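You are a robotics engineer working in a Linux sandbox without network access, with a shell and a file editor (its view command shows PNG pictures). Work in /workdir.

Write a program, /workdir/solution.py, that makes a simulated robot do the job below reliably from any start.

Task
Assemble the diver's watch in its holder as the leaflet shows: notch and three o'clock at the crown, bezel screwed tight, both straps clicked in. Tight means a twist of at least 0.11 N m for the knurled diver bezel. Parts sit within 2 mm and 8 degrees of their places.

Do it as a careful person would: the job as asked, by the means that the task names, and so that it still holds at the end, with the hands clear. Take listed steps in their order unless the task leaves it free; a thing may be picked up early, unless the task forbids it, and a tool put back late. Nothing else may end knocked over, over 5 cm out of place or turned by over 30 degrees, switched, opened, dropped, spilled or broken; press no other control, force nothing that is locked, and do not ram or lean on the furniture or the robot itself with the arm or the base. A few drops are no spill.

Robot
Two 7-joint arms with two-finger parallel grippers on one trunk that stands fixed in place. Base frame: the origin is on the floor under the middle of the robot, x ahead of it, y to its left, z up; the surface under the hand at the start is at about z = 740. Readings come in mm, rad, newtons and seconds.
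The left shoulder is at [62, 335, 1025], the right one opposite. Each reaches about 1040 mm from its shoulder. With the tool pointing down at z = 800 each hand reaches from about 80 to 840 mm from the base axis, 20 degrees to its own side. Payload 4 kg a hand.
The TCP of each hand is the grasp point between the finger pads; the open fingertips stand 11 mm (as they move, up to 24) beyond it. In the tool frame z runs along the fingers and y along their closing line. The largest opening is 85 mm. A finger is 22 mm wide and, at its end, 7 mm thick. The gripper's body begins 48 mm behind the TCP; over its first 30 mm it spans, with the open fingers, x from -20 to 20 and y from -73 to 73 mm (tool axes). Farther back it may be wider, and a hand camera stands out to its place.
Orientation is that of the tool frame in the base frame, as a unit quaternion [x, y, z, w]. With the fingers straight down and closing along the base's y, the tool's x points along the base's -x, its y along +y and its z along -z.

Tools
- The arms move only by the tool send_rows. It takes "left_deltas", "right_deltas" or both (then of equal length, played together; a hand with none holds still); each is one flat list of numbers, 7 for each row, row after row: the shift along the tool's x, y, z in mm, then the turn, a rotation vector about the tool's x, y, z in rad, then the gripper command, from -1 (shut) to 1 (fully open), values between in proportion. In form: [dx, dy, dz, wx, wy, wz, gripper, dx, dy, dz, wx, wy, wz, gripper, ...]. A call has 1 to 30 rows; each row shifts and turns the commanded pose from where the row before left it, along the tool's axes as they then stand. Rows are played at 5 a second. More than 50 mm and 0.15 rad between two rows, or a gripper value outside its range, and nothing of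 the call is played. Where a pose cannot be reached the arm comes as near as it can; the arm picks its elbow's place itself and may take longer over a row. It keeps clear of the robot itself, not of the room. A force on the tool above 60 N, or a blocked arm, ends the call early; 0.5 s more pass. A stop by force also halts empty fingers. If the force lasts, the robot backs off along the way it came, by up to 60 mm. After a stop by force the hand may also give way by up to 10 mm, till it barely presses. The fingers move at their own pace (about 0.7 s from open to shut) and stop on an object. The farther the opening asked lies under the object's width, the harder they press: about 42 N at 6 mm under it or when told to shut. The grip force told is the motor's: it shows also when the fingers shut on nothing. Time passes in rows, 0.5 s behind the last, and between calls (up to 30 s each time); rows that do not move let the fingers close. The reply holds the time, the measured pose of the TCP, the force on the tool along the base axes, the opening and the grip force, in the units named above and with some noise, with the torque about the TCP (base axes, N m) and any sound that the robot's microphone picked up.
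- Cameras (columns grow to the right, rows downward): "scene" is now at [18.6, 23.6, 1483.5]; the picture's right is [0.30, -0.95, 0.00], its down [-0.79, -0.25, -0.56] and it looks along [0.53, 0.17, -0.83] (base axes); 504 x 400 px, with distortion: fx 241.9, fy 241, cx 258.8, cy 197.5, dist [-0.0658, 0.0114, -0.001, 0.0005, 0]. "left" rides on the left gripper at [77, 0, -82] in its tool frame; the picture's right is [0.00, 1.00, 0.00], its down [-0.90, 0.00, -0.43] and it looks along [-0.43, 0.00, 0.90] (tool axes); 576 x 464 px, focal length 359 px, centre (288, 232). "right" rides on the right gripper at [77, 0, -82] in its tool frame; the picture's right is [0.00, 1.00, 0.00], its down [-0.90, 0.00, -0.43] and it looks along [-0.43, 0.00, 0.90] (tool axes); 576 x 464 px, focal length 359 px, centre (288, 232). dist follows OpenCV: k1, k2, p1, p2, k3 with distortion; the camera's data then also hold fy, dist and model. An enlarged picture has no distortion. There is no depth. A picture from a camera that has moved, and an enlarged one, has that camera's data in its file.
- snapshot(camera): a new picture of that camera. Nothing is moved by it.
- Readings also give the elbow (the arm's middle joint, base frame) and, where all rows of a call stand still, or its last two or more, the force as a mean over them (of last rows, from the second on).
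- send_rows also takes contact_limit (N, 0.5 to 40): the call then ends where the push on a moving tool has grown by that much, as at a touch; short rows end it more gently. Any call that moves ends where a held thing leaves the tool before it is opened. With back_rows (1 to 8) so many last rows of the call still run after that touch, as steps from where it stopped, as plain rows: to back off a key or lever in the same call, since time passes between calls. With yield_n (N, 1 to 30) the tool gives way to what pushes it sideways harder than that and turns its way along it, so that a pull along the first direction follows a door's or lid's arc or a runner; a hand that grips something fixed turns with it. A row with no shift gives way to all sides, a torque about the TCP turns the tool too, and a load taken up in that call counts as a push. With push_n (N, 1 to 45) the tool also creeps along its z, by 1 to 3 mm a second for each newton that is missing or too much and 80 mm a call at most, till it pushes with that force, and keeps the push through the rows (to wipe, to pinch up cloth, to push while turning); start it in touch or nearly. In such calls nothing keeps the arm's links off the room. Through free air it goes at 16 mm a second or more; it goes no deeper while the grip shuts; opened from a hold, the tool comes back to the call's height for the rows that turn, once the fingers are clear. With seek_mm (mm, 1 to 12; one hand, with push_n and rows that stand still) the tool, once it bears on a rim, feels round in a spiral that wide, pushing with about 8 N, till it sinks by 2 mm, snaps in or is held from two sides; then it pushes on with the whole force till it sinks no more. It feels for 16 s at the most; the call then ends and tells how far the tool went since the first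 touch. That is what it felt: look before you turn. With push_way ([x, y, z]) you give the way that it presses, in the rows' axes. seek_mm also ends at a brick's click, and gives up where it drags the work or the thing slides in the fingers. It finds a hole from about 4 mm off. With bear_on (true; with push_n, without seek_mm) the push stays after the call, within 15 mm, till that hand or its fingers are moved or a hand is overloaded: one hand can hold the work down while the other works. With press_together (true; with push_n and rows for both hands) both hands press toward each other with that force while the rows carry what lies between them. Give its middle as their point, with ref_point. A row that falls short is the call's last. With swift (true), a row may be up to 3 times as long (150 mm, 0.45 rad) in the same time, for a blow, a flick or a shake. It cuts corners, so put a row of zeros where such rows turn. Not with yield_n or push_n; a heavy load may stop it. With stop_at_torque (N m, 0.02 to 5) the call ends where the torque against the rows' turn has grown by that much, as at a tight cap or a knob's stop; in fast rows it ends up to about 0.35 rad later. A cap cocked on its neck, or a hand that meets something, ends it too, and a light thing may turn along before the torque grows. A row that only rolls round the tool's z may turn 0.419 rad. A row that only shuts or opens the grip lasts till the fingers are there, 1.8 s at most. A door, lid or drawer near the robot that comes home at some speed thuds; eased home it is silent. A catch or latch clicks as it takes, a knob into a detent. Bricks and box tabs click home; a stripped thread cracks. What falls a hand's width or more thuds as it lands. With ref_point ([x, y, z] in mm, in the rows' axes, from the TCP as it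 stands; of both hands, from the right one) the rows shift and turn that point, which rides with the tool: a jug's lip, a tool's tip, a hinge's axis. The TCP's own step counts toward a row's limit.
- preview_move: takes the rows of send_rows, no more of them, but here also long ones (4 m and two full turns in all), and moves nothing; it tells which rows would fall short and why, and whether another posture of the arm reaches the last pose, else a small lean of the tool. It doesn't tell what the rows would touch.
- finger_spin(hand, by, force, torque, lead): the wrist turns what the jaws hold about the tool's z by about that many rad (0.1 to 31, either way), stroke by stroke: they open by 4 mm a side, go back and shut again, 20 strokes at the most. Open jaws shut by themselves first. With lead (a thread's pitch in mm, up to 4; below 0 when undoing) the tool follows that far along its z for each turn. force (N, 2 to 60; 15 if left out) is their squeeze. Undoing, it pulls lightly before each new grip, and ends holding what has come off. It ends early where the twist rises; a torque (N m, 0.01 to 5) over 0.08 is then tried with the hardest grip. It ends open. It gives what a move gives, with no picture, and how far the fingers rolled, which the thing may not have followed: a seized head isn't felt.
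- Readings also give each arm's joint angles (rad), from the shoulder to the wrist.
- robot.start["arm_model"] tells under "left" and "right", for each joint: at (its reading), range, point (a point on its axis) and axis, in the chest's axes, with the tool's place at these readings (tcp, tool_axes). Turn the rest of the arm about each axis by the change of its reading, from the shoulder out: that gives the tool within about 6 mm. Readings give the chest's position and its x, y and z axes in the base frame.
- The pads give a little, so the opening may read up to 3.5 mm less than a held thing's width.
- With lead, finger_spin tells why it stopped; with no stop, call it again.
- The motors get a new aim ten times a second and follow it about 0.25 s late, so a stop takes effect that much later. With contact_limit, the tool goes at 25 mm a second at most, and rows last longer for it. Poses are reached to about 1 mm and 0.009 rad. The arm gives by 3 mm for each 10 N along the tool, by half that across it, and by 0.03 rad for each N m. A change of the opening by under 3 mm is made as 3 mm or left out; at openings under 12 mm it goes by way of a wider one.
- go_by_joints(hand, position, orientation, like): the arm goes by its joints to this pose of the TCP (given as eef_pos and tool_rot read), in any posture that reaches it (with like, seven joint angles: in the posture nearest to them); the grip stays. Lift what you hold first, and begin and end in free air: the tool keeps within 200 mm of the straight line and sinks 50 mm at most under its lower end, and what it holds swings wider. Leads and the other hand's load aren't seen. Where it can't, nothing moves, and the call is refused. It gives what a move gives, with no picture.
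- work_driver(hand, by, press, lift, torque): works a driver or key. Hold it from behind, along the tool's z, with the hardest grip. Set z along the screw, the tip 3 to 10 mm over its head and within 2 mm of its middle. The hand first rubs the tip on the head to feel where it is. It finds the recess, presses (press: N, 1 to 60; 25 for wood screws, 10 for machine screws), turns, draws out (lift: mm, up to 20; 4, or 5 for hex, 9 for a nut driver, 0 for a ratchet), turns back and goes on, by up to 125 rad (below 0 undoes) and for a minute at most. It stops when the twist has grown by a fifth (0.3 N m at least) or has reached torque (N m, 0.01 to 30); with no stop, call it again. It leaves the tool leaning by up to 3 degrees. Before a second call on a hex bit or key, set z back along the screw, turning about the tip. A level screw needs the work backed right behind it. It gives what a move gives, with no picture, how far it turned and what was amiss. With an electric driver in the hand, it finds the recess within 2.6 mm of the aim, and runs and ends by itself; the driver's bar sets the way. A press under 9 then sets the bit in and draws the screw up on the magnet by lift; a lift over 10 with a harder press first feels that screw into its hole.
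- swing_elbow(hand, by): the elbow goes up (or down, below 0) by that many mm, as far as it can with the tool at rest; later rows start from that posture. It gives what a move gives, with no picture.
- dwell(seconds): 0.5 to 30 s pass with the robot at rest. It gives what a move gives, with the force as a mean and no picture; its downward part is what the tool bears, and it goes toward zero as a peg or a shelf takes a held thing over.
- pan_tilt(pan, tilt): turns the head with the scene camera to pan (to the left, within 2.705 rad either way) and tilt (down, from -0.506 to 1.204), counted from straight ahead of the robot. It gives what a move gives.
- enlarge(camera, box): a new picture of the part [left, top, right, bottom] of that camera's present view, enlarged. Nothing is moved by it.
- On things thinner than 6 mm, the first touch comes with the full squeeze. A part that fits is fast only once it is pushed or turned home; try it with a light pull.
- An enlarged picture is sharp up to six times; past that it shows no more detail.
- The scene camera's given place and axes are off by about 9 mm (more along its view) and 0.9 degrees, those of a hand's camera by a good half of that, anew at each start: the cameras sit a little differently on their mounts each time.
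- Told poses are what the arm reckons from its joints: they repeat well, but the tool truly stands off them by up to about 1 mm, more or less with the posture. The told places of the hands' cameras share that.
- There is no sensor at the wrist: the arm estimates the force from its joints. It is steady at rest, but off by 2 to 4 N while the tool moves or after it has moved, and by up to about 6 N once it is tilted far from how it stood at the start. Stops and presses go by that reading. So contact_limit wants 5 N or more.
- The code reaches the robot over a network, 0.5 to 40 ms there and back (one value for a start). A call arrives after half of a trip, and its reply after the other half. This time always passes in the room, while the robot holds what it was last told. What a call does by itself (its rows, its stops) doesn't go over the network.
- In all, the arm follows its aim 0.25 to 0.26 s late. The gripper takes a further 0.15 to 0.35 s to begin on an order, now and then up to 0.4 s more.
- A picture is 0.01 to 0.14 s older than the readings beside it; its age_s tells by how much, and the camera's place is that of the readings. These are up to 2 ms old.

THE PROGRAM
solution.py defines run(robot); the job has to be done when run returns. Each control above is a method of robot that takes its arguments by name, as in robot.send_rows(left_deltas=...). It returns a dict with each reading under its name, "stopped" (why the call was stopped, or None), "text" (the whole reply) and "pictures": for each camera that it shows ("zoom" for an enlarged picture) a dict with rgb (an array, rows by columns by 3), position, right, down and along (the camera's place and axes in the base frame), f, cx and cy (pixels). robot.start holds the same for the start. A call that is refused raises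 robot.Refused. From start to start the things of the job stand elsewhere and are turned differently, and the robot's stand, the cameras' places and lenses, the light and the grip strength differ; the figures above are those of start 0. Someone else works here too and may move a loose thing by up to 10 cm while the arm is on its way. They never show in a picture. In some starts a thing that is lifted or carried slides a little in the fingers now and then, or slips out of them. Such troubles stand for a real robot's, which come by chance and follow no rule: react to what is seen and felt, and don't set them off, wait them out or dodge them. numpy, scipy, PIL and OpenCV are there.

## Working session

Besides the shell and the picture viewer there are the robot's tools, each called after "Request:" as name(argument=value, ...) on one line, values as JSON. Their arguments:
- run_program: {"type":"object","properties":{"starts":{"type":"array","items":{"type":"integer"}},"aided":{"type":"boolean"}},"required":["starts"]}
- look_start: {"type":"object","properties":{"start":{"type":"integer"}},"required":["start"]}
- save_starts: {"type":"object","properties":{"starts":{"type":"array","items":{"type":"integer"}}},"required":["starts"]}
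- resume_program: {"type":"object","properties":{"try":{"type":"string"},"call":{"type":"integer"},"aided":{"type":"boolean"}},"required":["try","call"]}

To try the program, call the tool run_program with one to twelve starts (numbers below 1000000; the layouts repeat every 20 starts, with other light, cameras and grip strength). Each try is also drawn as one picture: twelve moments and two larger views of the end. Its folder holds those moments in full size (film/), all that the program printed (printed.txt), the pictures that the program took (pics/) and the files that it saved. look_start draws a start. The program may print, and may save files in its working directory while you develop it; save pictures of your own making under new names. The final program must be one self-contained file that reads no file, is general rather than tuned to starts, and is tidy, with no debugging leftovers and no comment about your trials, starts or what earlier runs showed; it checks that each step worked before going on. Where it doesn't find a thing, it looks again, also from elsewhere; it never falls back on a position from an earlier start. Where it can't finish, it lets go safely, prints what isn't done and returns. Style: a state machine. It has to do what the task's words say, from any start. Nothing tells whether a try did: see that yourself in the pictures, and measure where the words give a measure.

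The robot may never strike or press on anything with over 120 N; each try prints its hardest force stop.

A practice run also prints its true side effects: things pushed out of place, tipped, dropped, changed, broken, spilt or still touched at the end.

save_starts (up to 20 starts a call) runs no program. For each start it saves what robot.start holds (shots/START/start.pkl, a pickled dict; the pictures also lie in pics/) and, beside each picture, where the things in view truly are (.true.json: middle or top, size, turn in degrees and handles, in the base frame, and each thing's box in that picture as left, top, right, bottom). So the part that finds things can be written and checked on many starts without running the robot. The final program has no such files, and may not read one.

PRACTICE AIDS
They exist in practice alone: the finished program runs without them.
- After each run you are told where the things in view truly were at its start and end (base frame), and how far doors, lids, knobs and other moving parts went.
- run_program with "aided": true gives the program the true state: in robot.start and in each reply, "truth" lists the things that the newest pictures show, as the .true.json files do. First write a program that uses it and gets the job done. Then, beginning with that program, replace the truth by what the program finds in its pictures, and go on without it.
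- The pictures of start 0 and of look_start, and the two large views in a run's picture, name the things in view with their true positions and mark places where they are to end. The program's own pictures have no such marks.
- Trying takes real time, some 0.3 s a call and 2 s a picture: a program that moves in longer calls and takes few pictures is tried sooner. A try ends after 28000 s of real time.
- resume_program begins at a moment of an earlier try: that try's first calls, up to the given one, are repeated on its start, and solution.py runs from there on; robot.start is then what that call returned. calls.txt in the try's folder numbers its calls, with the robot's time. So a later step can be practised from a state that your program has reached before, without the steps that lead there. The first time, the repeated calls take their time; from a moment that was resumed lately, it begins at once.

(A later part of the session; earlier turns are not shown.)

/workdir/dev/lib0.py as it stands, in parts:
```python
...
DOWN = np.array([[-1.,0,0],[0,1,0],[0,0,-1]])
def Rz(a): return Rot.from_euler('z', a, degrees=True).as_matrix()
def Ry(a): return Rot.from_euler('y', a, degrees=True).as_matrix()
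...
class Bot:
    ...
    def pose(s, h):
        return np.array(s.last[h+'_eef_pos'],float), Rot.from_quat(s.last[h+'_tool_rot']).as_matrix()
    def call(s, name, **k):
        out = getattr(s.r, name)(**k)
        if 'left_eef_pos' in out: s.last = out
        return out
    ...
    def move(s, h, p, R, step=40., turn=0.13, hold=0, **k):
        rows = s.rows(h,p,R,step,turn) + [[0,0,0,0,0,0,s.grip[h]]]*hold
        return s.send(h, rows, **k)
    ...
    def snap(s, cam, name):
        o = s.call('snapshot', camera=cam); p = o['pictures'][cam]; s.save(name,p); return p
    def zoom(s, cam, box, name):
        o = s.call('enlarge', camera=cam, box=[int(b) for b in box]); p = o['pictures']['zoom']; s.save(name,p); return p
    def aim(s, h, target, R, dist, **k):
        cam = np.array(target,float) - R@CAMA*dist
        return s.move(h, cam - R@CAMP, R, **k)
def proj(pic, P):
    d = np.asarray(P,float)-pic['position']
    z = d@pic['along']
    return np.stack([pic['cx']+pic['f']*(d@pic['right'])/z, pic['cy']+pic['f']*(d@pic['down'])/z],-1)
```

View /workdir/pics/v.png

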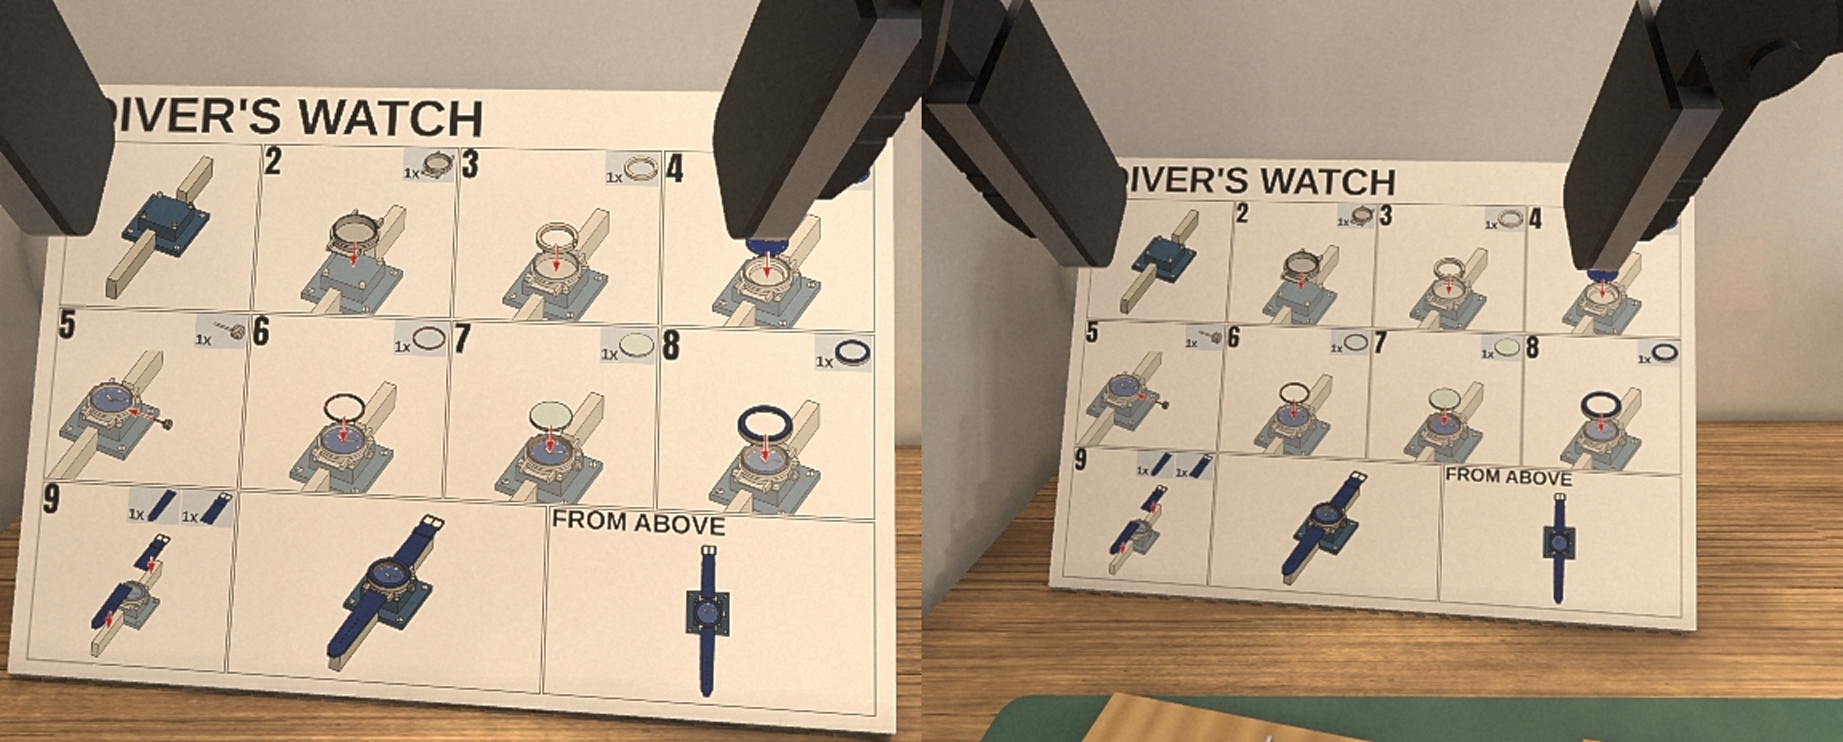

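```bash
cd /workdir; cat dev/lib0.py > solution.py; cat >> solution.py <<'EOF'
def zz(b,h,P,size,name):
    p=b.call('snapshot',camera=h)['pictures'][h]
    u=proj(p,P); d=(np.array(P)-p['position'])@p['along']; r=size/2*p['f']/d
    return b.zoom(h,[max(0,u[0]-r*576/464),max(0,u[1]-r),min(576,u[0]+r*576/464),min(464,u[1]+r)],name)
def run(robot):
    b = Bot(robot)
    o = b.move('right',[450,-350,1050],DOWN)
    R = Ry(-48)@DOWN
    o = b.aim('left',[820,199,900],R,400,hold=2)
    p = b.snap('left','leaf')
    import itertools
    # panels
    o = b.aim('left',[820,199,873],Ry(-40)@DOWN,400,hold=2)
    k=0
    for (x,y) in [(575-(1170-921)/1.6,463-260/1.6),(575-(1300-921)/1.6,463-265/1.6),(575-(1450-921)/1.6,463-270/1.6),(575-(1600-921)/1.6,463-270/1.6),
                  (575-(1150-921)/1.6,463-385/1.6),(575-(1295-921)/1.6,463-392/1.6),(575-(1448-921)/1.6,463-398/1.6),(575-(1605-921)/1.6,463-405/1.6),
                  (575-(1140-921)/1.6,463-512/1.6),(575-(1330-921)/1.6,463-522/1.6),(575-(1560-921)/1.6,463-540/1.6)]:
        b.zoom('left',[x-56,y-45,x+56,y+45],f'panel{k}'); k+=1
    b.move('left',[500,200,1000],DOWN)
    things={'case':[610,238,765],'ring':[586,318,761],'mov':[518,255,763],'oring':[478,338,760],'crys':[430,272,761],'holder':[515,172,775],'crown':[607,64,763],'bezel':[595,-12,763],'short':[470,81,762],'long':[456,10,761]}
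    for n,P in things.items():
        b.aim('left',P,Ry(25.5)@DOWN,200,hold=2)
        b.snap('left','top_'+n)
        zz(b,'left',P,{'holder':130,'short':110,'long':130}.get(n,70),'topz_'+n)
EOF
```

```text
(no output)
```

Request:
run_program(starts=[0])

```text
start 0: the program ran to its end; ended at 23 s after 56 calls; force stops 0; side effects: none; picture: runs/004_start0/film.png
truly, at the start (base frame, mm): steel diver case middle [610.0, 238.0, 765.0], turned -101.0 degrees; notched casing ring middle [586.0, 318.0, 761.0], turned -101.0 degrees; blue dial movement middle [518.0, 255.0, 763.0], turned -101.0 degrees; stemmed diver crown middle [607.0, 64.0, 763.0], turned -99.0 degrees; orange dial ring middle [478.0, 338.0, 760.0], turned -101.0 degrees; knurled diver bezel middle [595.0, -12.0, 763.0], turned -99.0 degrees; short diver strap middle [470.0, 81.0, 762.0], turned -99.0 degrees; long diver strap middle [456.0, 10.0, 761.0], turned -99.0 degrees; case parts board middle [530.0, 290.0, 750.0], turned -101.0 degrees; strap parts board middle [507.0, 38.0, 752.0], turned -99.0 degrees; clock battery middle [407.0, -227.0, 761.0], turned -90.0 degrees; blue dial pan middle [570.0, -330.0, 760.0], turned -90.0 degrees; rubber shaft washer middle [407.0, -305.0, 760.0], turned -90.0 degrees; dial rest middle [570.0, -330.0, 746.0], turned -90.0 degrees; leaflet middle [833.0, 199.0, 873.0], turned -95.0 degrees; washer board middle [407.0, -315.0, 750.0], turned -90.0 degrees
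truly, at the end (base frame, mm): steel diver case middle [610.0, 238.0, 765.0], turned -101.0 degrees; notched casing ring middle [586.0, 318.0, 761.0], turned -101.0 degrees; blue dial movement middle [518.0, 255.0, 763.0], turned -101.0 degrees; knurled diver bezel middle [595.0, -12.0, 763.0], turned -99.0 degrees; short diver strap middle [470.0, 81.0, 762.0], turned -99.0 degrees; long diver strap middle [456.0, 10.0, 761.0], turned -99.0 degrees; strap parts board middle [507.0, 38.0, 752.0], turned -99.0 degrees; clock battery middle [407.0, -227.0, 761.0], turned -90.0 degrees; case parts board middle [530.0, 290.0, 750.0], turned -101.0 degrees; brass shaft washer middle [407.0, -360.0, 760.0], turned -90.0 degrees; rubber shaft washer middle [407.0, -305.0, 760.0], turned -90.0 degrees; knurled shaft nut middle [407.0, -415.0, 762.0], turned -90.0 degrees; washer board middle [407.0, -315.0, 750.0], turned -90.0 degrees; blue dial pan middle [570.0, -330.0, 760.0], turned -90.0 degrees; dial rest middle [570.0, -330.0, 746.0], turned -90.0 degrees; wooden clock case middle [579.0, -515.0, 751.0], turned -90.0 degrees
```

```bash
cd /workdir; cat > dev/mont.py <<'EOF'
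import cv2,numpy as np,sys
def mont(files,cols,out,scale=1.0,flip=False,label=True):
    ims=[]
    for f in files:
        a=cv2.imread(f) if isinstance(f,str) else f
        if a is None: a=np.zeros((464,576,3),np.uint8)
        if flip: a=a[::-1,::-1].copy()
        if scale!=1: a=cv2.resize(a,None,fx=scale,fy=scale,interpolation=cv2.INTER_AREA if scale<1 else cv2.INTER_CUBIC)
        if label and isinstance(f,str): cv2.putText(a,f.split('/')[-1][:-4],(4,14),0,0.5,(0,255,255),1,cv2.LINE_AA)
        ims.append(a)
    H=max(a.shape[0] for a in ims);W=max(a.shape[1] for a in ims)
    rows=(len(ims)+cols-1)//cols
    g=np.zeros((rows*H,cols*W,3),np.uint8)
    for i,a in enumerate(ims): g[i//cols*H:i//cols*H+a.shape[0],i%cols*W:i%cols*W+a.shape[1]]=a
    cv2.imwrite(out,g)
if __name__=='__main__':
    mont(sys.argv[5:],int(sys.argv[2]),sys.argv[1],float(sys.argv[3]),sys.argv[4]=='f')
EOF
D=runs/004_start0; python3 dev/mont.py pics/v.png 3 1 f $D/panel{0,1,2,3,4,5}.png; python3 dev/mont.py pics/v2.png 3 1 f $D/panel{6,7,8,9,10}.png;  python3 dev/mont.py pics/v3.png 3 1 f $D/topz_{case,ring,mov,oring,crys,holder}.png; python3 dev/mont.py pics/v4.png 3 1 f $D/topz_{crown,bezel,short,long}.png $D/top_{holder,short}.png
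```

```text
(no output)
```

View /workdir/pics/v.png

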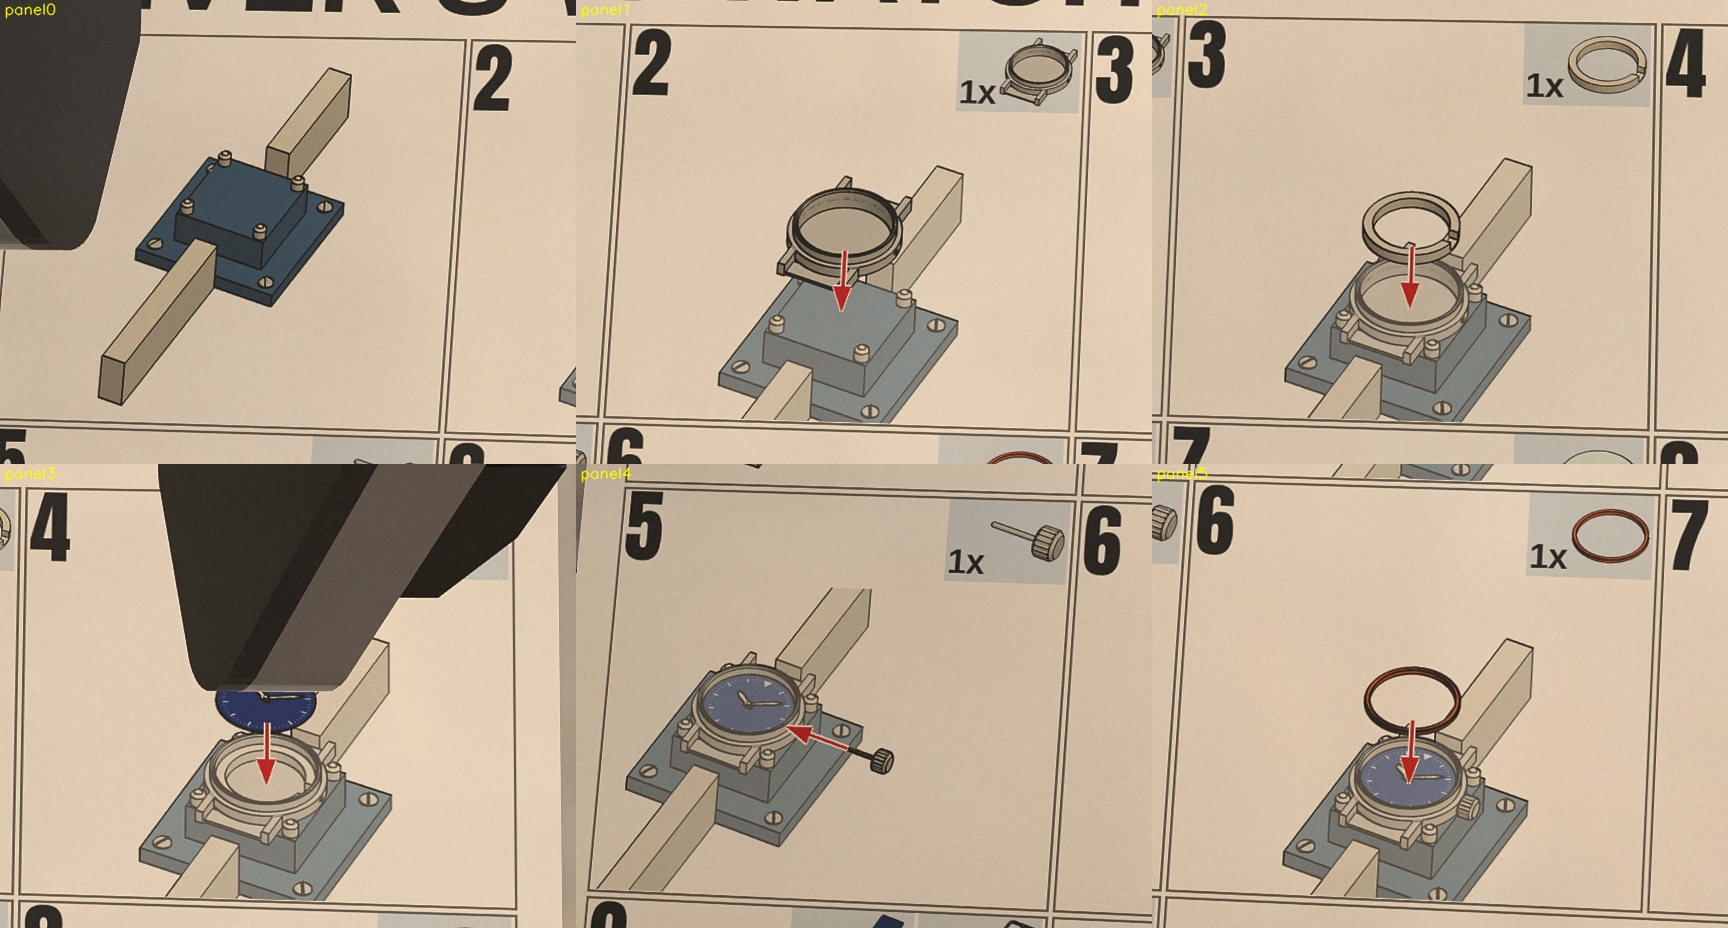

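View /workdir/pics/v2.png

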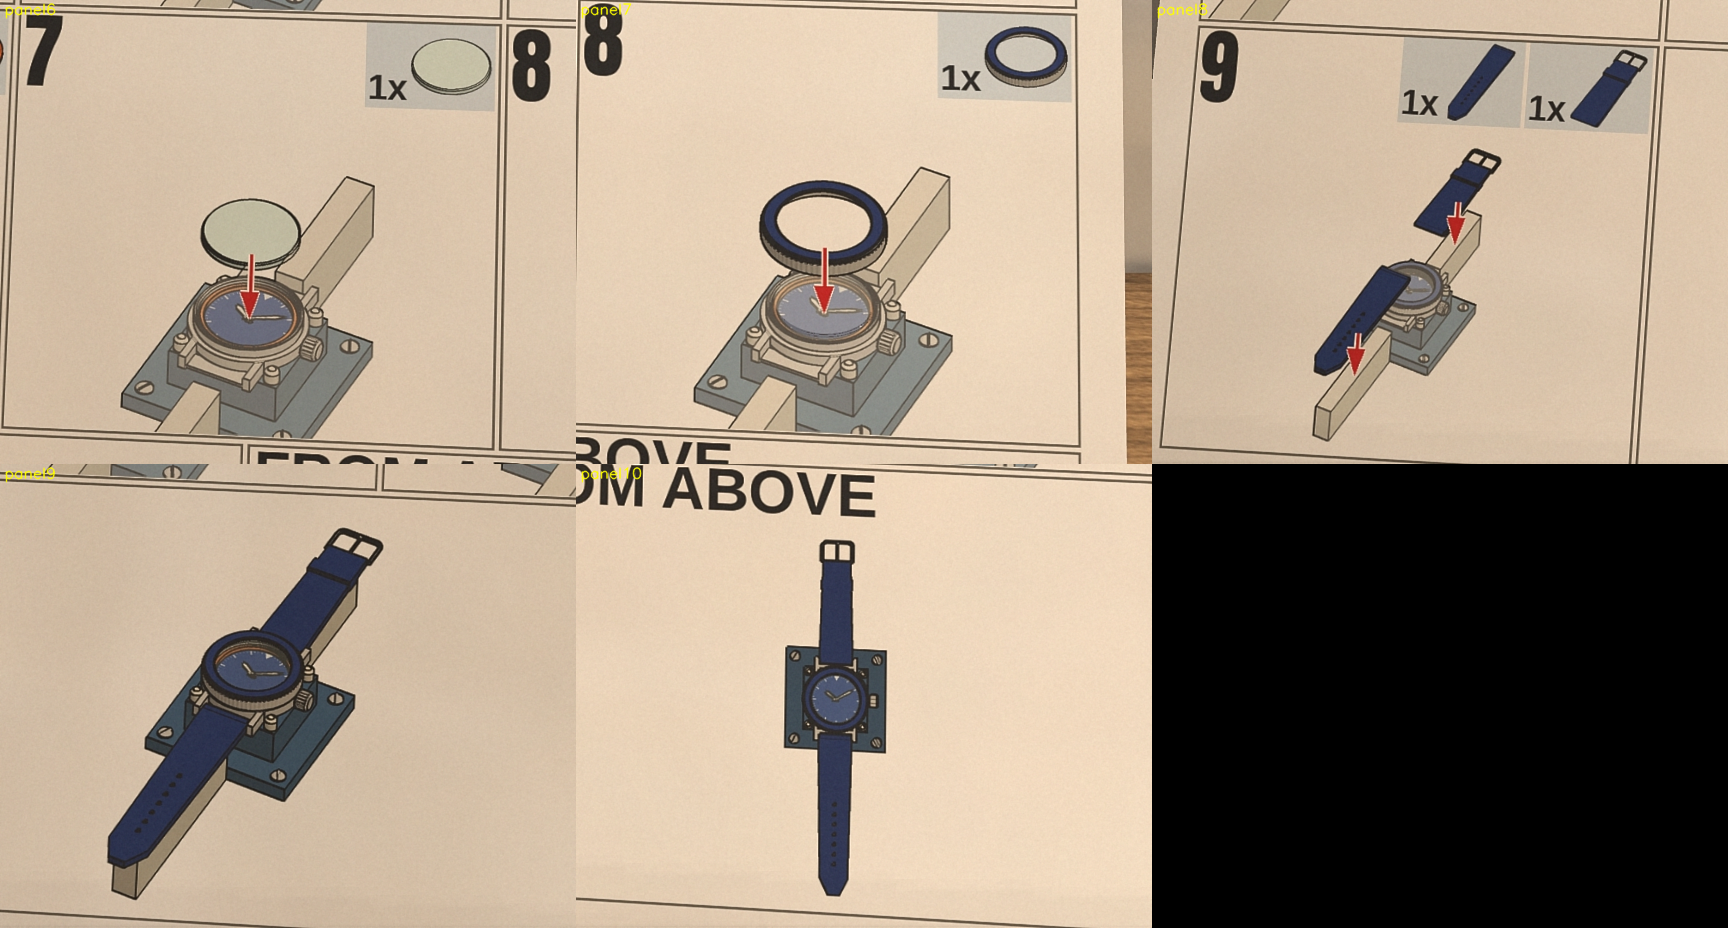

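View /workdir/pics/v3.png

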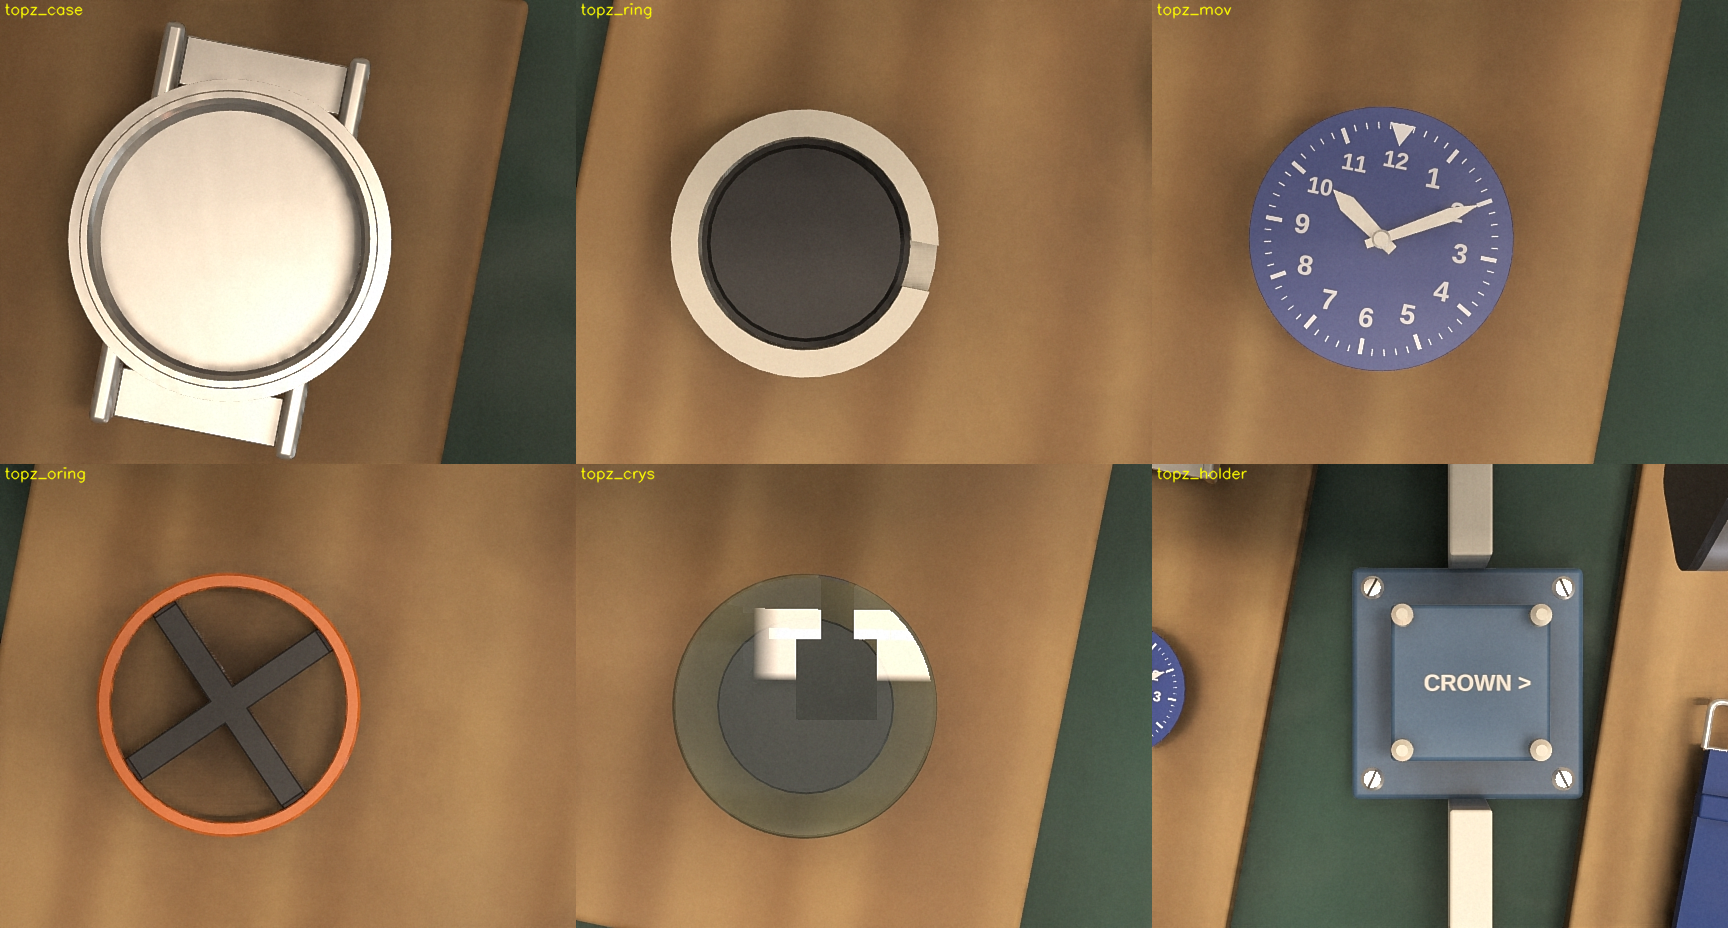

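View /workdir/pics/v4.png

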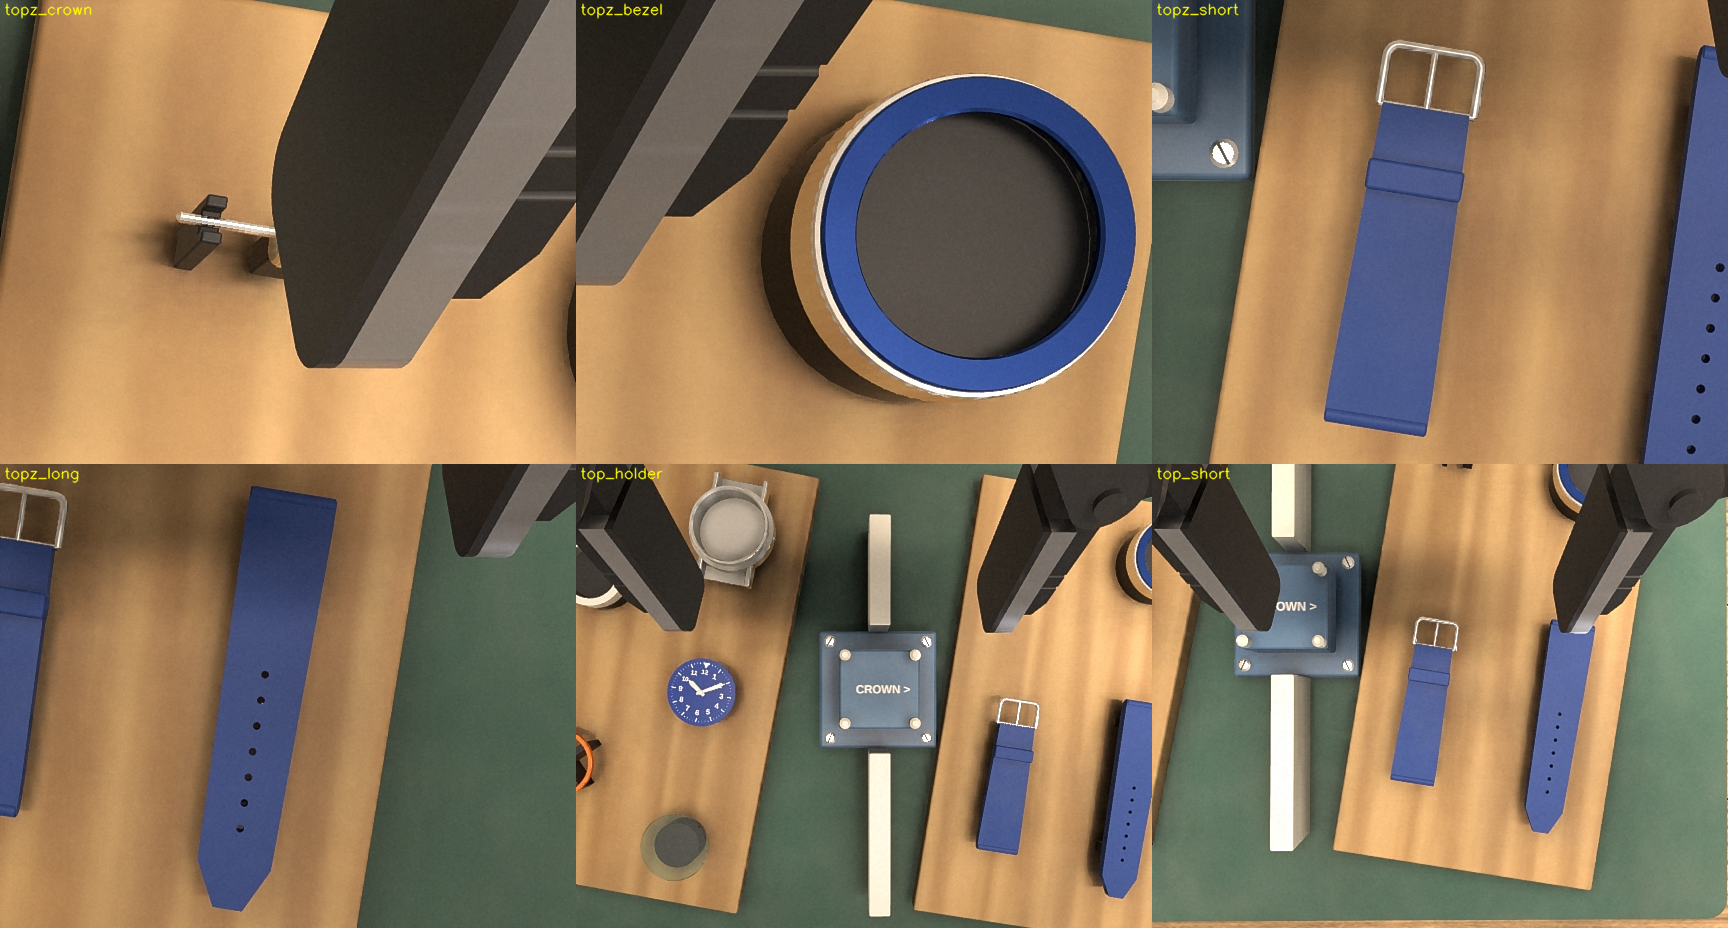

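```bash
cd /workdir; python3 - <<'EOF'
import pickle,numpy as np
for n in ['top_holder','top_crown','top_bezel','top_short','top_long']:
    p,l=pickle.load(open(f'runs/004_start0/{n}.pkl','rb'))
    print(n,l['left_eef_pos'],l['left_tool_rot'],l['left_joint angles'],l['stopped'],l['text'][-400:].replace('\n',' | '))
for s in range(20):
    d=pickle.load(open(f'shots/{s}/start.pkl','rb'))
    from scipy.spatial.transform import Rotation as Rot
    out=[]
    for h in ['left','right']:
        p=d['pictures'][h]
        R=Rot.from_quat(d[h+'_tool_rot']).as_matrix()
        out.append((p['f'],p['cx'],p['cy'],p.get('dist'),np.round(R.T@(p['position']-d[h+'_eef_pos']),1),np.round(R.T@p['along'],3),p['rgb'].shape))
    print(s,out[0],out[1][:5])
EOF
```

```text
top_holder [548.0, 171.6, 867.6] [0.002, 0.975, -0.001, -0.221] [0.642, 1.166, 1.145, 0.995, -0.897, 1.901, -2.892] None e: [-0.6, -0.23, -0.14] | right_moment: [-0.14, -0.2, 0.01] | right_width: 85.3 | right_grip_force: 0.0 | right_joint angles: [-0.497, 0.251, -0.571, 1.599, 0.14, 1.328, 3.049] | right_elbow: [145.9, -384.2, 1433.0] | left joints allow a turn about the tool's z of: [6.283, -0.175] | chest position: [0.0, -0.0, 1024.8] | chest axes: [[1.0, 0.0, 0.0], [0.0, 1.0, 0.0], [0.0, 0.0, 1.0]] | head pan, tilt: [0.307, 0.977]
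top_crown [583.4, 131.3, 862.6] [0.002, 0.975, 0.0, -0.221] [0.588, 1.288, 1.272, 0.689, -1.131, 2.051, -3.061] None ist_force: [0.0, -0.7, 0.3] | right_moment: [0.04, -0.06, 0.0] | right_width: 85.3 | right_grip_force: 0.1 | right_joint angles: [-0.497, 0.251, -0.571, 1.599, 0.14, 1.328, 3.049] | right_elbow: [145.9, -384.2, 1433.0] | left joints allow a turn about the tool's z of: [6.283, 0.0] | chest position: [0.0, -0.0, 1024.8] | chest axes: [[1.0, 0.0, 0.0], [0.0, 1.0, 0.0], [0.0, 0.0, 1.0]] | head pan, tilt: [0.307, 0.977]
top_bezel [584.2, 128.6, 862.4] [0.002, 0.975, -0.001, -0.221] [0.586, 1.288, 1.267, 0.679, -1.134, 2.053, -3.072] None t_force: [0.0, -1.0, 0.4] | right_moment: [0.09, -0.07, -0.01] | right_width: 85.3 | right_grip_force: 0.0 | right_joint angles: [-0.496, 0.253, -0.571, 1.599, 0.14, 1.328, 3.049] | right_elbow: [145.9, -384.2, 1433.0] | left joints allow a turn about the tool's z of: [6.283, 0.0] | chest position: [0.0, -0.0, 1024.8] | chest axes: [[1.0, 0.0, 0.0], [0.0, 1.0, 0.0], [0.0, 0.0, 1.0]] | head pan, tilt: [0.307, 0.977]
top_short [503.5, 80.7, 854.5] [0.001, 0.976, -0.002, -0.216] [0.859, 1.201, 1.248, 1.094, -1.03, 1.906, -2.979] None orce: [-0.14, -0.37, 0.38] | right_moment: [0.02, -0.09, 0.04] | right_width: 85.3 | right_grip_force: 0.1 | right_joint angles: [-0.497, 0.251, -0.571, 1.599, 0.14, 1.328, 3.049] | right_elbow: [145.9, -384.2, 1433.0] | left joints allow a turn about the tool's z of: [6.283, 0.0] | chest position: [0.0, -0.0, 1024.8] | chest axes: [[1.0, 0.0, 0.0], [0.0, 1.0, 0.0], [0.0, 0.0, 1.0]] | head pan, tilt: [0.307, 0.977]
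top_long [492.8, 28.2, 853.9] [0.0, 0.976, 0.002, -0.22] [0.934, 1.311, 1.452, 1.011, -1.251, 2.053, -3.065] None e: [0.4, -0.2, 0.9] | right_moment: [0.02, -0.01, 0.01] | right_width: 85.3 | right_grip_force: 0.2 | right_joint angles: [-0.497, 0.251, -0.571, 1.599, 0.14, 1.328, 3.049] | right_elbow: [145.9, -384.2, 1433.0] | left joints allow a turn about the tool's z of: [6.283, 0.0] | chest position: [0.0, -0.0, 1024.8] | chest axes: [[1.0, -0.0001, 0.0], [0.0001, 1.0, 0.0], [0.0, 0.0, 1.0]] | head pan, tilt: [0.307, 0.977]
0 (358.8, 288.0, 232.0, None, array([ 75.5,   0.3, -81.4]), array([-0.431,  0.001,  0.902]), (464, 576, 3)) (358.8, 288.0, 232.0, None, array([ 77.9,  -0.3, -81.5]))
1 (358.8, 288.0, 232.0, None, array([ 78.3,   0.5, -81.7]), array([-0.431,  0.001,  0.902]), (464, 576, 3)) (358.8, 288.0, 232.0, None, array([ 75.9,   0.1, -81.3]))
2 (358.8, 288.0, 232.0, None, array([ 77.9,  -0.1, -81.5]), array([-0.431,  0.   ,  0.902]), (464, 576, 3)) (358.8, 288.0, 232.0, None, array([ 76. ,   0.4, -81.4]))
3 (358.8, 288.0, 232.0, None, array([ 78.1,  -0.7, -81.7]), array([-0.43 ,  0.001,  0.903]), (464, 576, 3)) (358.8, 288.0, 232.0, None, array([ 76.1,   0.6, -81.5]))
4 (358.8, 288.0, 232.0, None, array([ 77.1,   1. , -81.1]), array([-0.432,  0.001,  0.902]), (464, 576, 3)) (358.8, 288.0, 232.0, None, array([ 76.7,  -0.6, -81.2]))
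5 (358.8, 288.0, 232.0, None, array([ 76.5,   1.2, -81.3]), array([-0.431, -0.001,  0.903]), (464, 576, 3)) (358.8, 288.0, 232.0, None, array([ 77.3,  -0.7, -81.5]))
6 (358.8, 288.0, 232.0, None, array([ 76.5,  -1. , -81.6]), array([-0.429,  0.001,  0.903]), (464, 576, 3)) (358.8, 288.0, 232.0, None, array([ 77.6,   0.8, -81.2]))
7 (358.8, 288.0, 232.0, None, array([ 75.9,  -1.1, -81.8]), array([-0.43 ,  0.001,  0.903]), (464, 576, 3)) (358.8, 288.0, 232.0, None, array([ 77.6,   0.7, -81.3]))
8 (358.8, 288.0, 232.0, None, array([ 77.8,   0.7, -81.6]), array([-0.43 ,  0.   ,  0.903]), (464, 576, 3)) (358.8, 288.0, 232.0, None, array([ 76.1,  -0.6, -81.5]))
9 (358.8, 288.0, 232.0, None, array([ 78.4,  -0.1, -81.6]), array([-0.43 ,  0.002,  0.903]), (464, 576, 3)) (358.8, 288.0, 232.0, None, array([ 75.7,   0.2, -81.4]))
10 (358.8, 288.0, 232.0, None, array([ 76.9,   1.3, -81.6]), array([-0.432, -0.001,  0.902]), (464, 576, 3)) (358.8, 288.0, 232.0, None, array([ 76.7,  -0.7, -81.4]))
11 (358.8, 288.0, 232.0, None, array([ 76.8,   1. , -81.5]), array([-0.431, -0.   ,  0.903]), (464, 576, 3)) (358.8, 288.0, 232.0, None, array([ 76.7,  -0.6, -81.2]))
12 (358.8, 288.0, 232.0, None, array([ 76.5,   1.1, -81.5]), array([-0.429,  0.002,  0.903]), (464, 576, 3)) (358.8, 288.0, 232.0, None, array([ 77.4,  -0.8, -81.4]))
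13 (358.8, 288.0, 232.0, None, array([ 76.4,  -1.5, -81.6]), array([-0.43 , -0.   ,  0.903]), (464, 576, 3)) (358.8, 288.0, 232.0, None, array([ 77.5,   1. , -81.3]))
14 (358.8, 288.0, 232.0, None, array([ 77.4,  -0.6, -81.6]), array([-0.431,  0.001,  0.902]), (464, 576, 3)) (358.8, 288.0, 232.0, None, array([ 76.8,   0.8, -81.7]))
15 (358.8, 288.0, 232.0, None, array([ 77.8,   0.1, -81.6]), array([-0.43 ,  0.001,  0.903]), (464, 576, 3)) (358.8, 288.0, 232.0, None, array([ 76. ,   0.2, -81.6]))
16 (358.8, 288.0, 232.0, None, array([ 76.3,  -1.3, -81.6]), array([-0.431,  0.   ,  0.902]), (464, 576, 3)) (358.8, 288.0, 232.0, None, array([ 77.6,   1.1, -81.4]))
17 (358.8, 288.0, 232.0, None, array([ 76.1,  -0.6, -81.7]), array([-0.429,  0.001,  0.903]), (464, 576, 3)) (358.8, 288.0, 232.0, None, array([ 78. ,   0.2, -81.5]))
18 (358.8, 288.0, 232.0, None, array([ 77.9,   0.7, -81.6]), array([-0.431, -0.001,  0.902]), (464, 576, 3)) (358.8, 288.0, 232.0, None, array([ 76.3,  -0.5, -81.8]))
19 (358.8, 288.0, 232.0, None, array([ 78.1,  -0.1, -81.4]), array([-0.43 , -0.   ,  0.903]), (464, 576, 3)) (358.8, 288.0, 232.0, None, array([ 76. ,   0.3, -81.3]))
```

```bash
cd /workdir; python3 - <<'EOF'
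import pickle,numpy as np,glob
from scipy.spatial.transform import Rotation as Rot
np.set_printoptions(suppress=True,precision=4,linewidth=200)
for f in sorted(glob.glob('runs/004_start0/top_*.pkl'))+['runs/004_start0/leaf.pkl','runs/003_start0/leaf.pkl']:
    p,l=pickle.load(open(f,'rb'))
    R=Rot.from_quat(l['left_tool_rot']).as_matrix()
    C=np.stack([p['right'],p['down'],p['along']],1)
    d=p['position']-l['left_eef_pos']
    print(f[-14:],l['left_eef_pos'],np.round(R.T@d,2),np.round(C.T@d,2),R.T@p['along'],R.T@p['right'])
p,l=pickle.load(open('runs/004_start0/top_holder.pkl','rb'));print(l['text'])
EOF
```

```text
/top_bezel.pkl [584.2, 128.6, 862.4] [ 75.83   0.38 -82.13] [   0.4   -33.01 -106.8 ] [-0.4311  0.0002  0.9023] [-0.0001  1.     -0.0003]
0/top_case.pkl [637.2, 238.1, 862.2] [ 75.81   0.19 -81.76] [   0.2   -33.09 -106.49] [-0.4318  0.      0.9021] [0.0003 1.     0.0001]
/top_crown.pkl [583.4, 131.3, 862.6] [ 75.78   0.18 -82.27] [   0.09  -33.   -106.87] [-0.4304 -0.0007  0.9027] [-0.0007  1.      0.0005]
0/top_crys.pkl [464.5, 271.7, 853.8] [ 75.7    0.23 -82.02] [   0.22  -32.99 -106.63] [-0.4308  0.      0.9025] [-0.0005  1.     -0.0003]
top_holder.pkl [548.0, 171.6, 867.6] [ 75.92   0.28 -82.09] [   0.3   -33.16 -106.79] [-0.4307  0.0003  0.9025] [-0.0004  1.     -0.0006]
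0/top_long.pkl [492.8, 28.2, 853.9] [ 75.64   0.49 -81.87] [   0.36  -33.01 -106.46] [-0.4306 -0.0009  0.9025] [-0.0013  1.      0.0004]
t0/top_mov.pkl [551.2, 255.6, 856.2] [ 75.85  -0.32 -82.16] [  -0.13  -32.87 -106.88] [-0.4323  0.0016  0.9017] [ 0.0012  1.     -0.0012]
/top_oring.pkl [512.3, 337.4, 853.2] [ 75.89   0.28 -82.25] [   0.36  -33.12 -106.9 ] [-0.4302  0.0008  0.9027] [ 0.0001  1.     -0.0008]
0/top_ring.pkl [620.7, 317.7, 853.8] [ 76.37   0.42 -82.07] [   0.53  -33.46 -107.  ] [-0.4317  0.0011  0.9021] [ 0.0001  1.     -0.0012]
/top_short.pkl [503.5, 80.7, 854.5] [ 75.58   0.4  -82.29] [   0.41  -32.86 -106.8 ] [-0.4299  0.0003  0.9029] [-0.0007  1.     -0.0007]
tart0/leaf.pkl [548.9, 199.0, 1015.1] [ 75.92   0.29 -80.59] [   0.38  -33.69 -105.47] [-0.4317  0.0013  0.9021] [-0.0007  1.     -0.0018]
tart0/leaf.pkl [568.2, 198.9, 1025.2] [ 75.97   0.3  -80.67] [   0.27  -33.9  -105.49] [-0.4299  0.0001  0.9028] [-0.0009  1.     -0.0006]
time_s: 18.4
left_eef_pos: [548.0, 171.6, 867.6]
left_tool_rot: [0.002, 0.975, -0.001, -0.221]
left_wrist_force: [-0.5, -0.1, 1.0]
left_mean force: [-0.44, -0.33, 1.0]
left_moment: [0.02, -0.28, -0.05]
left_width: 85.3
left_grip_force: 0.0
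left_joint angles: [0.642, 1.166, 1.145, 0.995, -0.897, 1.901, -2.892]
left_elbow: [377.1, 104.0, 1185.0]
right_eef_pos: [450.7, -349.5, 1050.1]
right_tool_rot: [0.0, 1.0, 0.0, 0.001]
right_wrist_force: [-0.6, -0.3, -0.1]
right_mean force: [-0.6, -0.23, -0.14]
right_moment: [-0.14, -0.2, 0.01]
right_width: 85.3
right_grip_force: 0.0
right_joint angles: [-0.497, 0.251, -0.571, 1.599, 0.14, 1.328, 3.049]
right_elbow: [145.9, -384.2, 1433.0]
left joints allow a turn about the tool's z of: [6.283, -0.175]
chest position: [0.0, -0.0, 1024.8]
chest axes: [[1.0, 0.0, 0.0], [0.0, 1.0, 0.0], [0.0, 0.0, 1.0]]
head pan, tilt: [0.307, 0.977]
```

```bash
cd /workdir; cat >> dev/lib0.py <<'EOF'
def ori(psi, tilt=0.):
    return Rz(psi)@Ry(-tilt)@DOWN
def zz(b,h,P,size,name,p=None):
    p=p or b.call('snapshot',camera=h)['pictures'][h]
    u=proj(p,P); d=(np.array(P)-p['position'])@p['along']; r=max(size/2*p['f']/d,39)
    rx=r*576/464
    u=np.clip(u,[rx,r],[576-rx,464-r])
    return b.zoom(h,[u[0]-rx,u[1]-r,u[0]+rx,u[1]+r],name)
def turn(b,h,p,psi0,psi1,tilt=0):
    n=int(math.ceil(abs(psi1-psi0)/80)) or 1
    p0=b.pose(h)[0]
    for i in range(1,n+1):
        o=b.move(h,p0+(np.array(p)-p0)*i/n,ori(psi0+(psi1-psi0)*i/n,tilt))
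    return o
def show(b,h,tag=''):
    l=b.last
    print(tag,l['time_s'],l[h+'_eef_pos'],l[h+'_tool_rot'],'F',l[h+'_wrist_force'],'M',l[h+'_moment'],'w',l[h+'_width'],l[h+'_grip_force'],'q',l[h+'_joint angles'],l['stopped'])
EOF
cat dev/lib0.py > solution.py; cat >> solution.py <<'EOF'
def run(robot):
    b = Bot(robot)
    things={'case':[610,238,765],'ring':[586,318,761],'mov':[518,255,763],'oring':[478,338,760],'crys':[430,272,761],'holder':[515,172,770],'crown':[607,64,763],'bezel':[595,-12,763],'short':[470,81,762],'long':[456,10,761]}
    # right arm from the right side
    turn(b,'right',[500,-250,950],0,80)
    b.move('right',[560,-120,830],ori(80,35),hold=2); show(b,'right')
    p=b.snap('right','r1')
    for n in ['crown','bezel','case','holder']: zz(b,'right',things[n],50 if n!='holder' else 90,'r1_'+n,p)
    b.move('right',[460,-100,830],ori(80,35),hold=2); show(b,'right')
    p=b.snap('right','r2')
    for n in ['short','long','holder']: zz(b,'right',things[n],120,'r2_'+n,p)
    zz(b,'right',[505,3,761],40,'r2_longend',p)
    zz(b,'right',[428,88,761],40,'r2_shortend',p)
    b.move('right',[590,140,840],ori(80,30),hold=2); show(b,'right')
    p=b.snap('right','r3')
    for n in ['case','ring','mov']: zz(b,'right',things[n],50,'r3_'+n,p)
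    b.move('right',[470,140,840],ori(80,30),hold=2); show(b,'right')
    p=b.snap('right','r4')
    for n in ['oring','crys','mov']: zz(b,'right',things[n],50,'r4_'+n,p)
    b.move('right',[500,70,820],ori(0,35),hold=2); show(b,'right')
    b.move('right',[530,70,820],ori(0,35),hold=2); show(b,'right')
    p=b.snap('right','r5')
    zz(b,'right',things['crown'],30,'r5_crown',p)
    zz(b,'right',things['bezel'],50,'r5_bezel',p)
    b.move('right',[340,70,820],ori(0,35),hold=2); show(b,'right')
    p=b.snap('right','r6')
    zz(b,'right',[428,88,761],40,'r6_shortend',p)
    zz(b,'right',things['holder'],90,'r6_holder',p)
    b.move('right',[450,-200,950],ori(0,0),hold=2); show(b,'right')
EOF
```

```text
(no output)
```

Request:
run_program(starts=[0])

```text
start 0: the program ran to its end; ended at 18 s after 34 calls; force stops 0; side effects: none; picture: runs/005_start0/film.png
truly, at the start (base frame, mm): steel diver case middle [610.0, 238.0, 765.0], turned -101.0 degrees; notched casing ring middle [586.0, 318.0, 761.0], turned -101.0 degrees; blue dial movement middle [518.0, 255.0, 763.0], turned -101.0 degrees; stemmed diver crown middle [607.0, 64.0, 763.0], turned -99.0 degrees; orange dial ring middle [478.0, 338.0, 760.0], turned -101.0 degrees; knurled diver bezel middle [595.0, -12.0, 763.0], turned -99.0 degrees; short diver strap middle [470.0, 81.0, 762.0], turned -99.0 degrees; long diver strap middle [456.0, 10.0, 761.0], turned -99.0 degrees; case parts board middle [530.0, 290.0, 750.0], turned -101.0 degrees; strap parts board middle [507.0, 38.0, 752.0], turned -99.0 degrees; clock battery middle [407.0, -227.0, 761.0], turned -90.0 degrees; blue dial pan middle [570.0, -330.0, 760.0], turned -90.0 degrees; rubber shaft washer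 middle [407.0, -305.0, 760.0], turned -90.0 degrees; dial rest middle [570.0, -330.0, 746.0], turned -90.0 degrees; leaflet middle [833.0, 199.0, 873.0], turned -95.0 degrees; washer board middle [407.0, -315.0, 750.0], turned -90.0 degrees
truly, at the end (base frame, mm): steel diver case middle [610.0, 238.0, 765.0], turned -101.0 degrees; notched casing ring middle [586.0, 318.0, 761.0], turned -101.0 degrees; blue dial movement middle [518.0, 255.0, 763.0], turned -101.0 degrees; stemmed diver crown middle [607.0, 64.0, 763.0], turned -99.0 degrees; orange dial ring middle [478.0, 338.0, 760.0], turned -101.0 degrees; knurled diver bezel middle [595.0, -12.0, 763.0], turned -99.0 degrees; short diver strap middle [470.0, 81.0, 762.0], turned -99.0 degrees; long diver strap middle [456.0, 10.0, 761.0], turned -99.0 degrees; clock battery middle [407.0, -227.0, 761.0], turned -90.0 degrees; rubber shaft washer middle [407.0, -305.0, 760.0], turned -90.0 degrees; washer board middle [407.0, -315.0, 750.0], turned -90.0 degrees; brass shaft washer middle [407.0, -360.0, 760.0], turned -90.0 degrees; blue dial pan middle [570.0, -330.0, 760.0], turned -90.0 degrees; dial rest middle [570.0, -330.0, 746.0], turned -90.0 degrees; case parts board middle [530.0, 290.0, 750.0], turned -101.0 degrees; knurled shaft nut middle [407.0, -415.0, 762.0], turned -90.0 degrees
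 3.8 [512.8, -208.8, 932.5] [-0.588, 0.807, 0.038, 0.049] F [-1.0, -0.4, 0.3] M [0.0, -0.16, -0.07] w 85.3 0.0 q [-0.368, 1.508, -2.182, 1.653, 1.447, 2.047, 3.06] None
 6.1 [459.4, -100.3, 829.8] [-0.613, 0.73, 0.194, 0.229] F [0.9, -0.2, -0.5] M [0.03, 0.34, 0.07] w 85.3 0.2 q [-0.487, 1.88, -2.087, 2.073, 1.669, 1.555, 3.065] None
 7.8 [522.8, 17.0, 835.5] [-0.618, 0.735, 0.179, 0.215] F [-0.5, -0.1, -1.1] M [0.14, 0.08, -0.1] w 85.3 0.0 q [-0.26, 1.592, -1.787, 1.731, 1.6, 1.222, 3.065] None
 9.6 [470.3, 140.5, 839.4] [-0.62, 0.741, 0.166, 0.198] F [1.7, -0.9, 0.2] M [0.05, 0.35, 0.18] w 85.3 0.1 q [0.056, 1.522, -1.733, 1.625, 1.669, 1.23, 2.833] None
 12.8 [500.2, 69.1, 820.1] [0.0, 0.953, 0.002, 0.302] F [-0.7, 0.4, 0.6] M [-0.07, -0.07, -0.02] w 85.3 0.0 q [0.309, 1.412, -1.497, 1.719, 1.981, 1.735, 1.147] None
 13.9 [530.6, 70.1, 819.8] [0.0, 0.955, -0.004, 0.298] F [-2.1, -0.6, -0.9] M [0.09, -0.4, 0.1] w 85.3 0.0 q [0.29, 1.414, -1.489, 1.635, 1.988, 1.695, 1.237] None
 15.9 [339.2, 70.2, 819.7] [0.002, 0.953, 0.002, 0.303] F [0.4, -0.3, -0.2] M [-0.08, 0.05, 0.06] w 85.3 0.1 q [0.597, 1.215, -1.311, 1.948, 1.7, 1.7, 0.641] None
 18.5 [451.0, -199.8, 949.6] [-0.002, 1.0, -0.002, -0.001] F [0.4, 1.0, -0.4] M [-0.13, 0.08, -0.17] w 85.3 0.0 q [-0.421, 1.196, -1.88, 1.737, 1.138, 1.794, 1.721] None
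```

```bash
cd /workdir; D=runs/005_start0; python3 dev/mont.py pics/v.png 3 1 f $D/r2_{short,long,holder,longend,shortend}.png $D/r2.png; python3 dev/mont.py pics/v2.png 3 1 f $D/r3_{case,ring,mov}.png $D/r4_{oring,crys,mov}.png;  python3 dev/mont.py pics/v3.png 3 1 f $D/r5_{crown,bezel}.png $D/r6_{shortend,holder}.png $D/r1_{crown,case}.png
```

```text
(no output)
```

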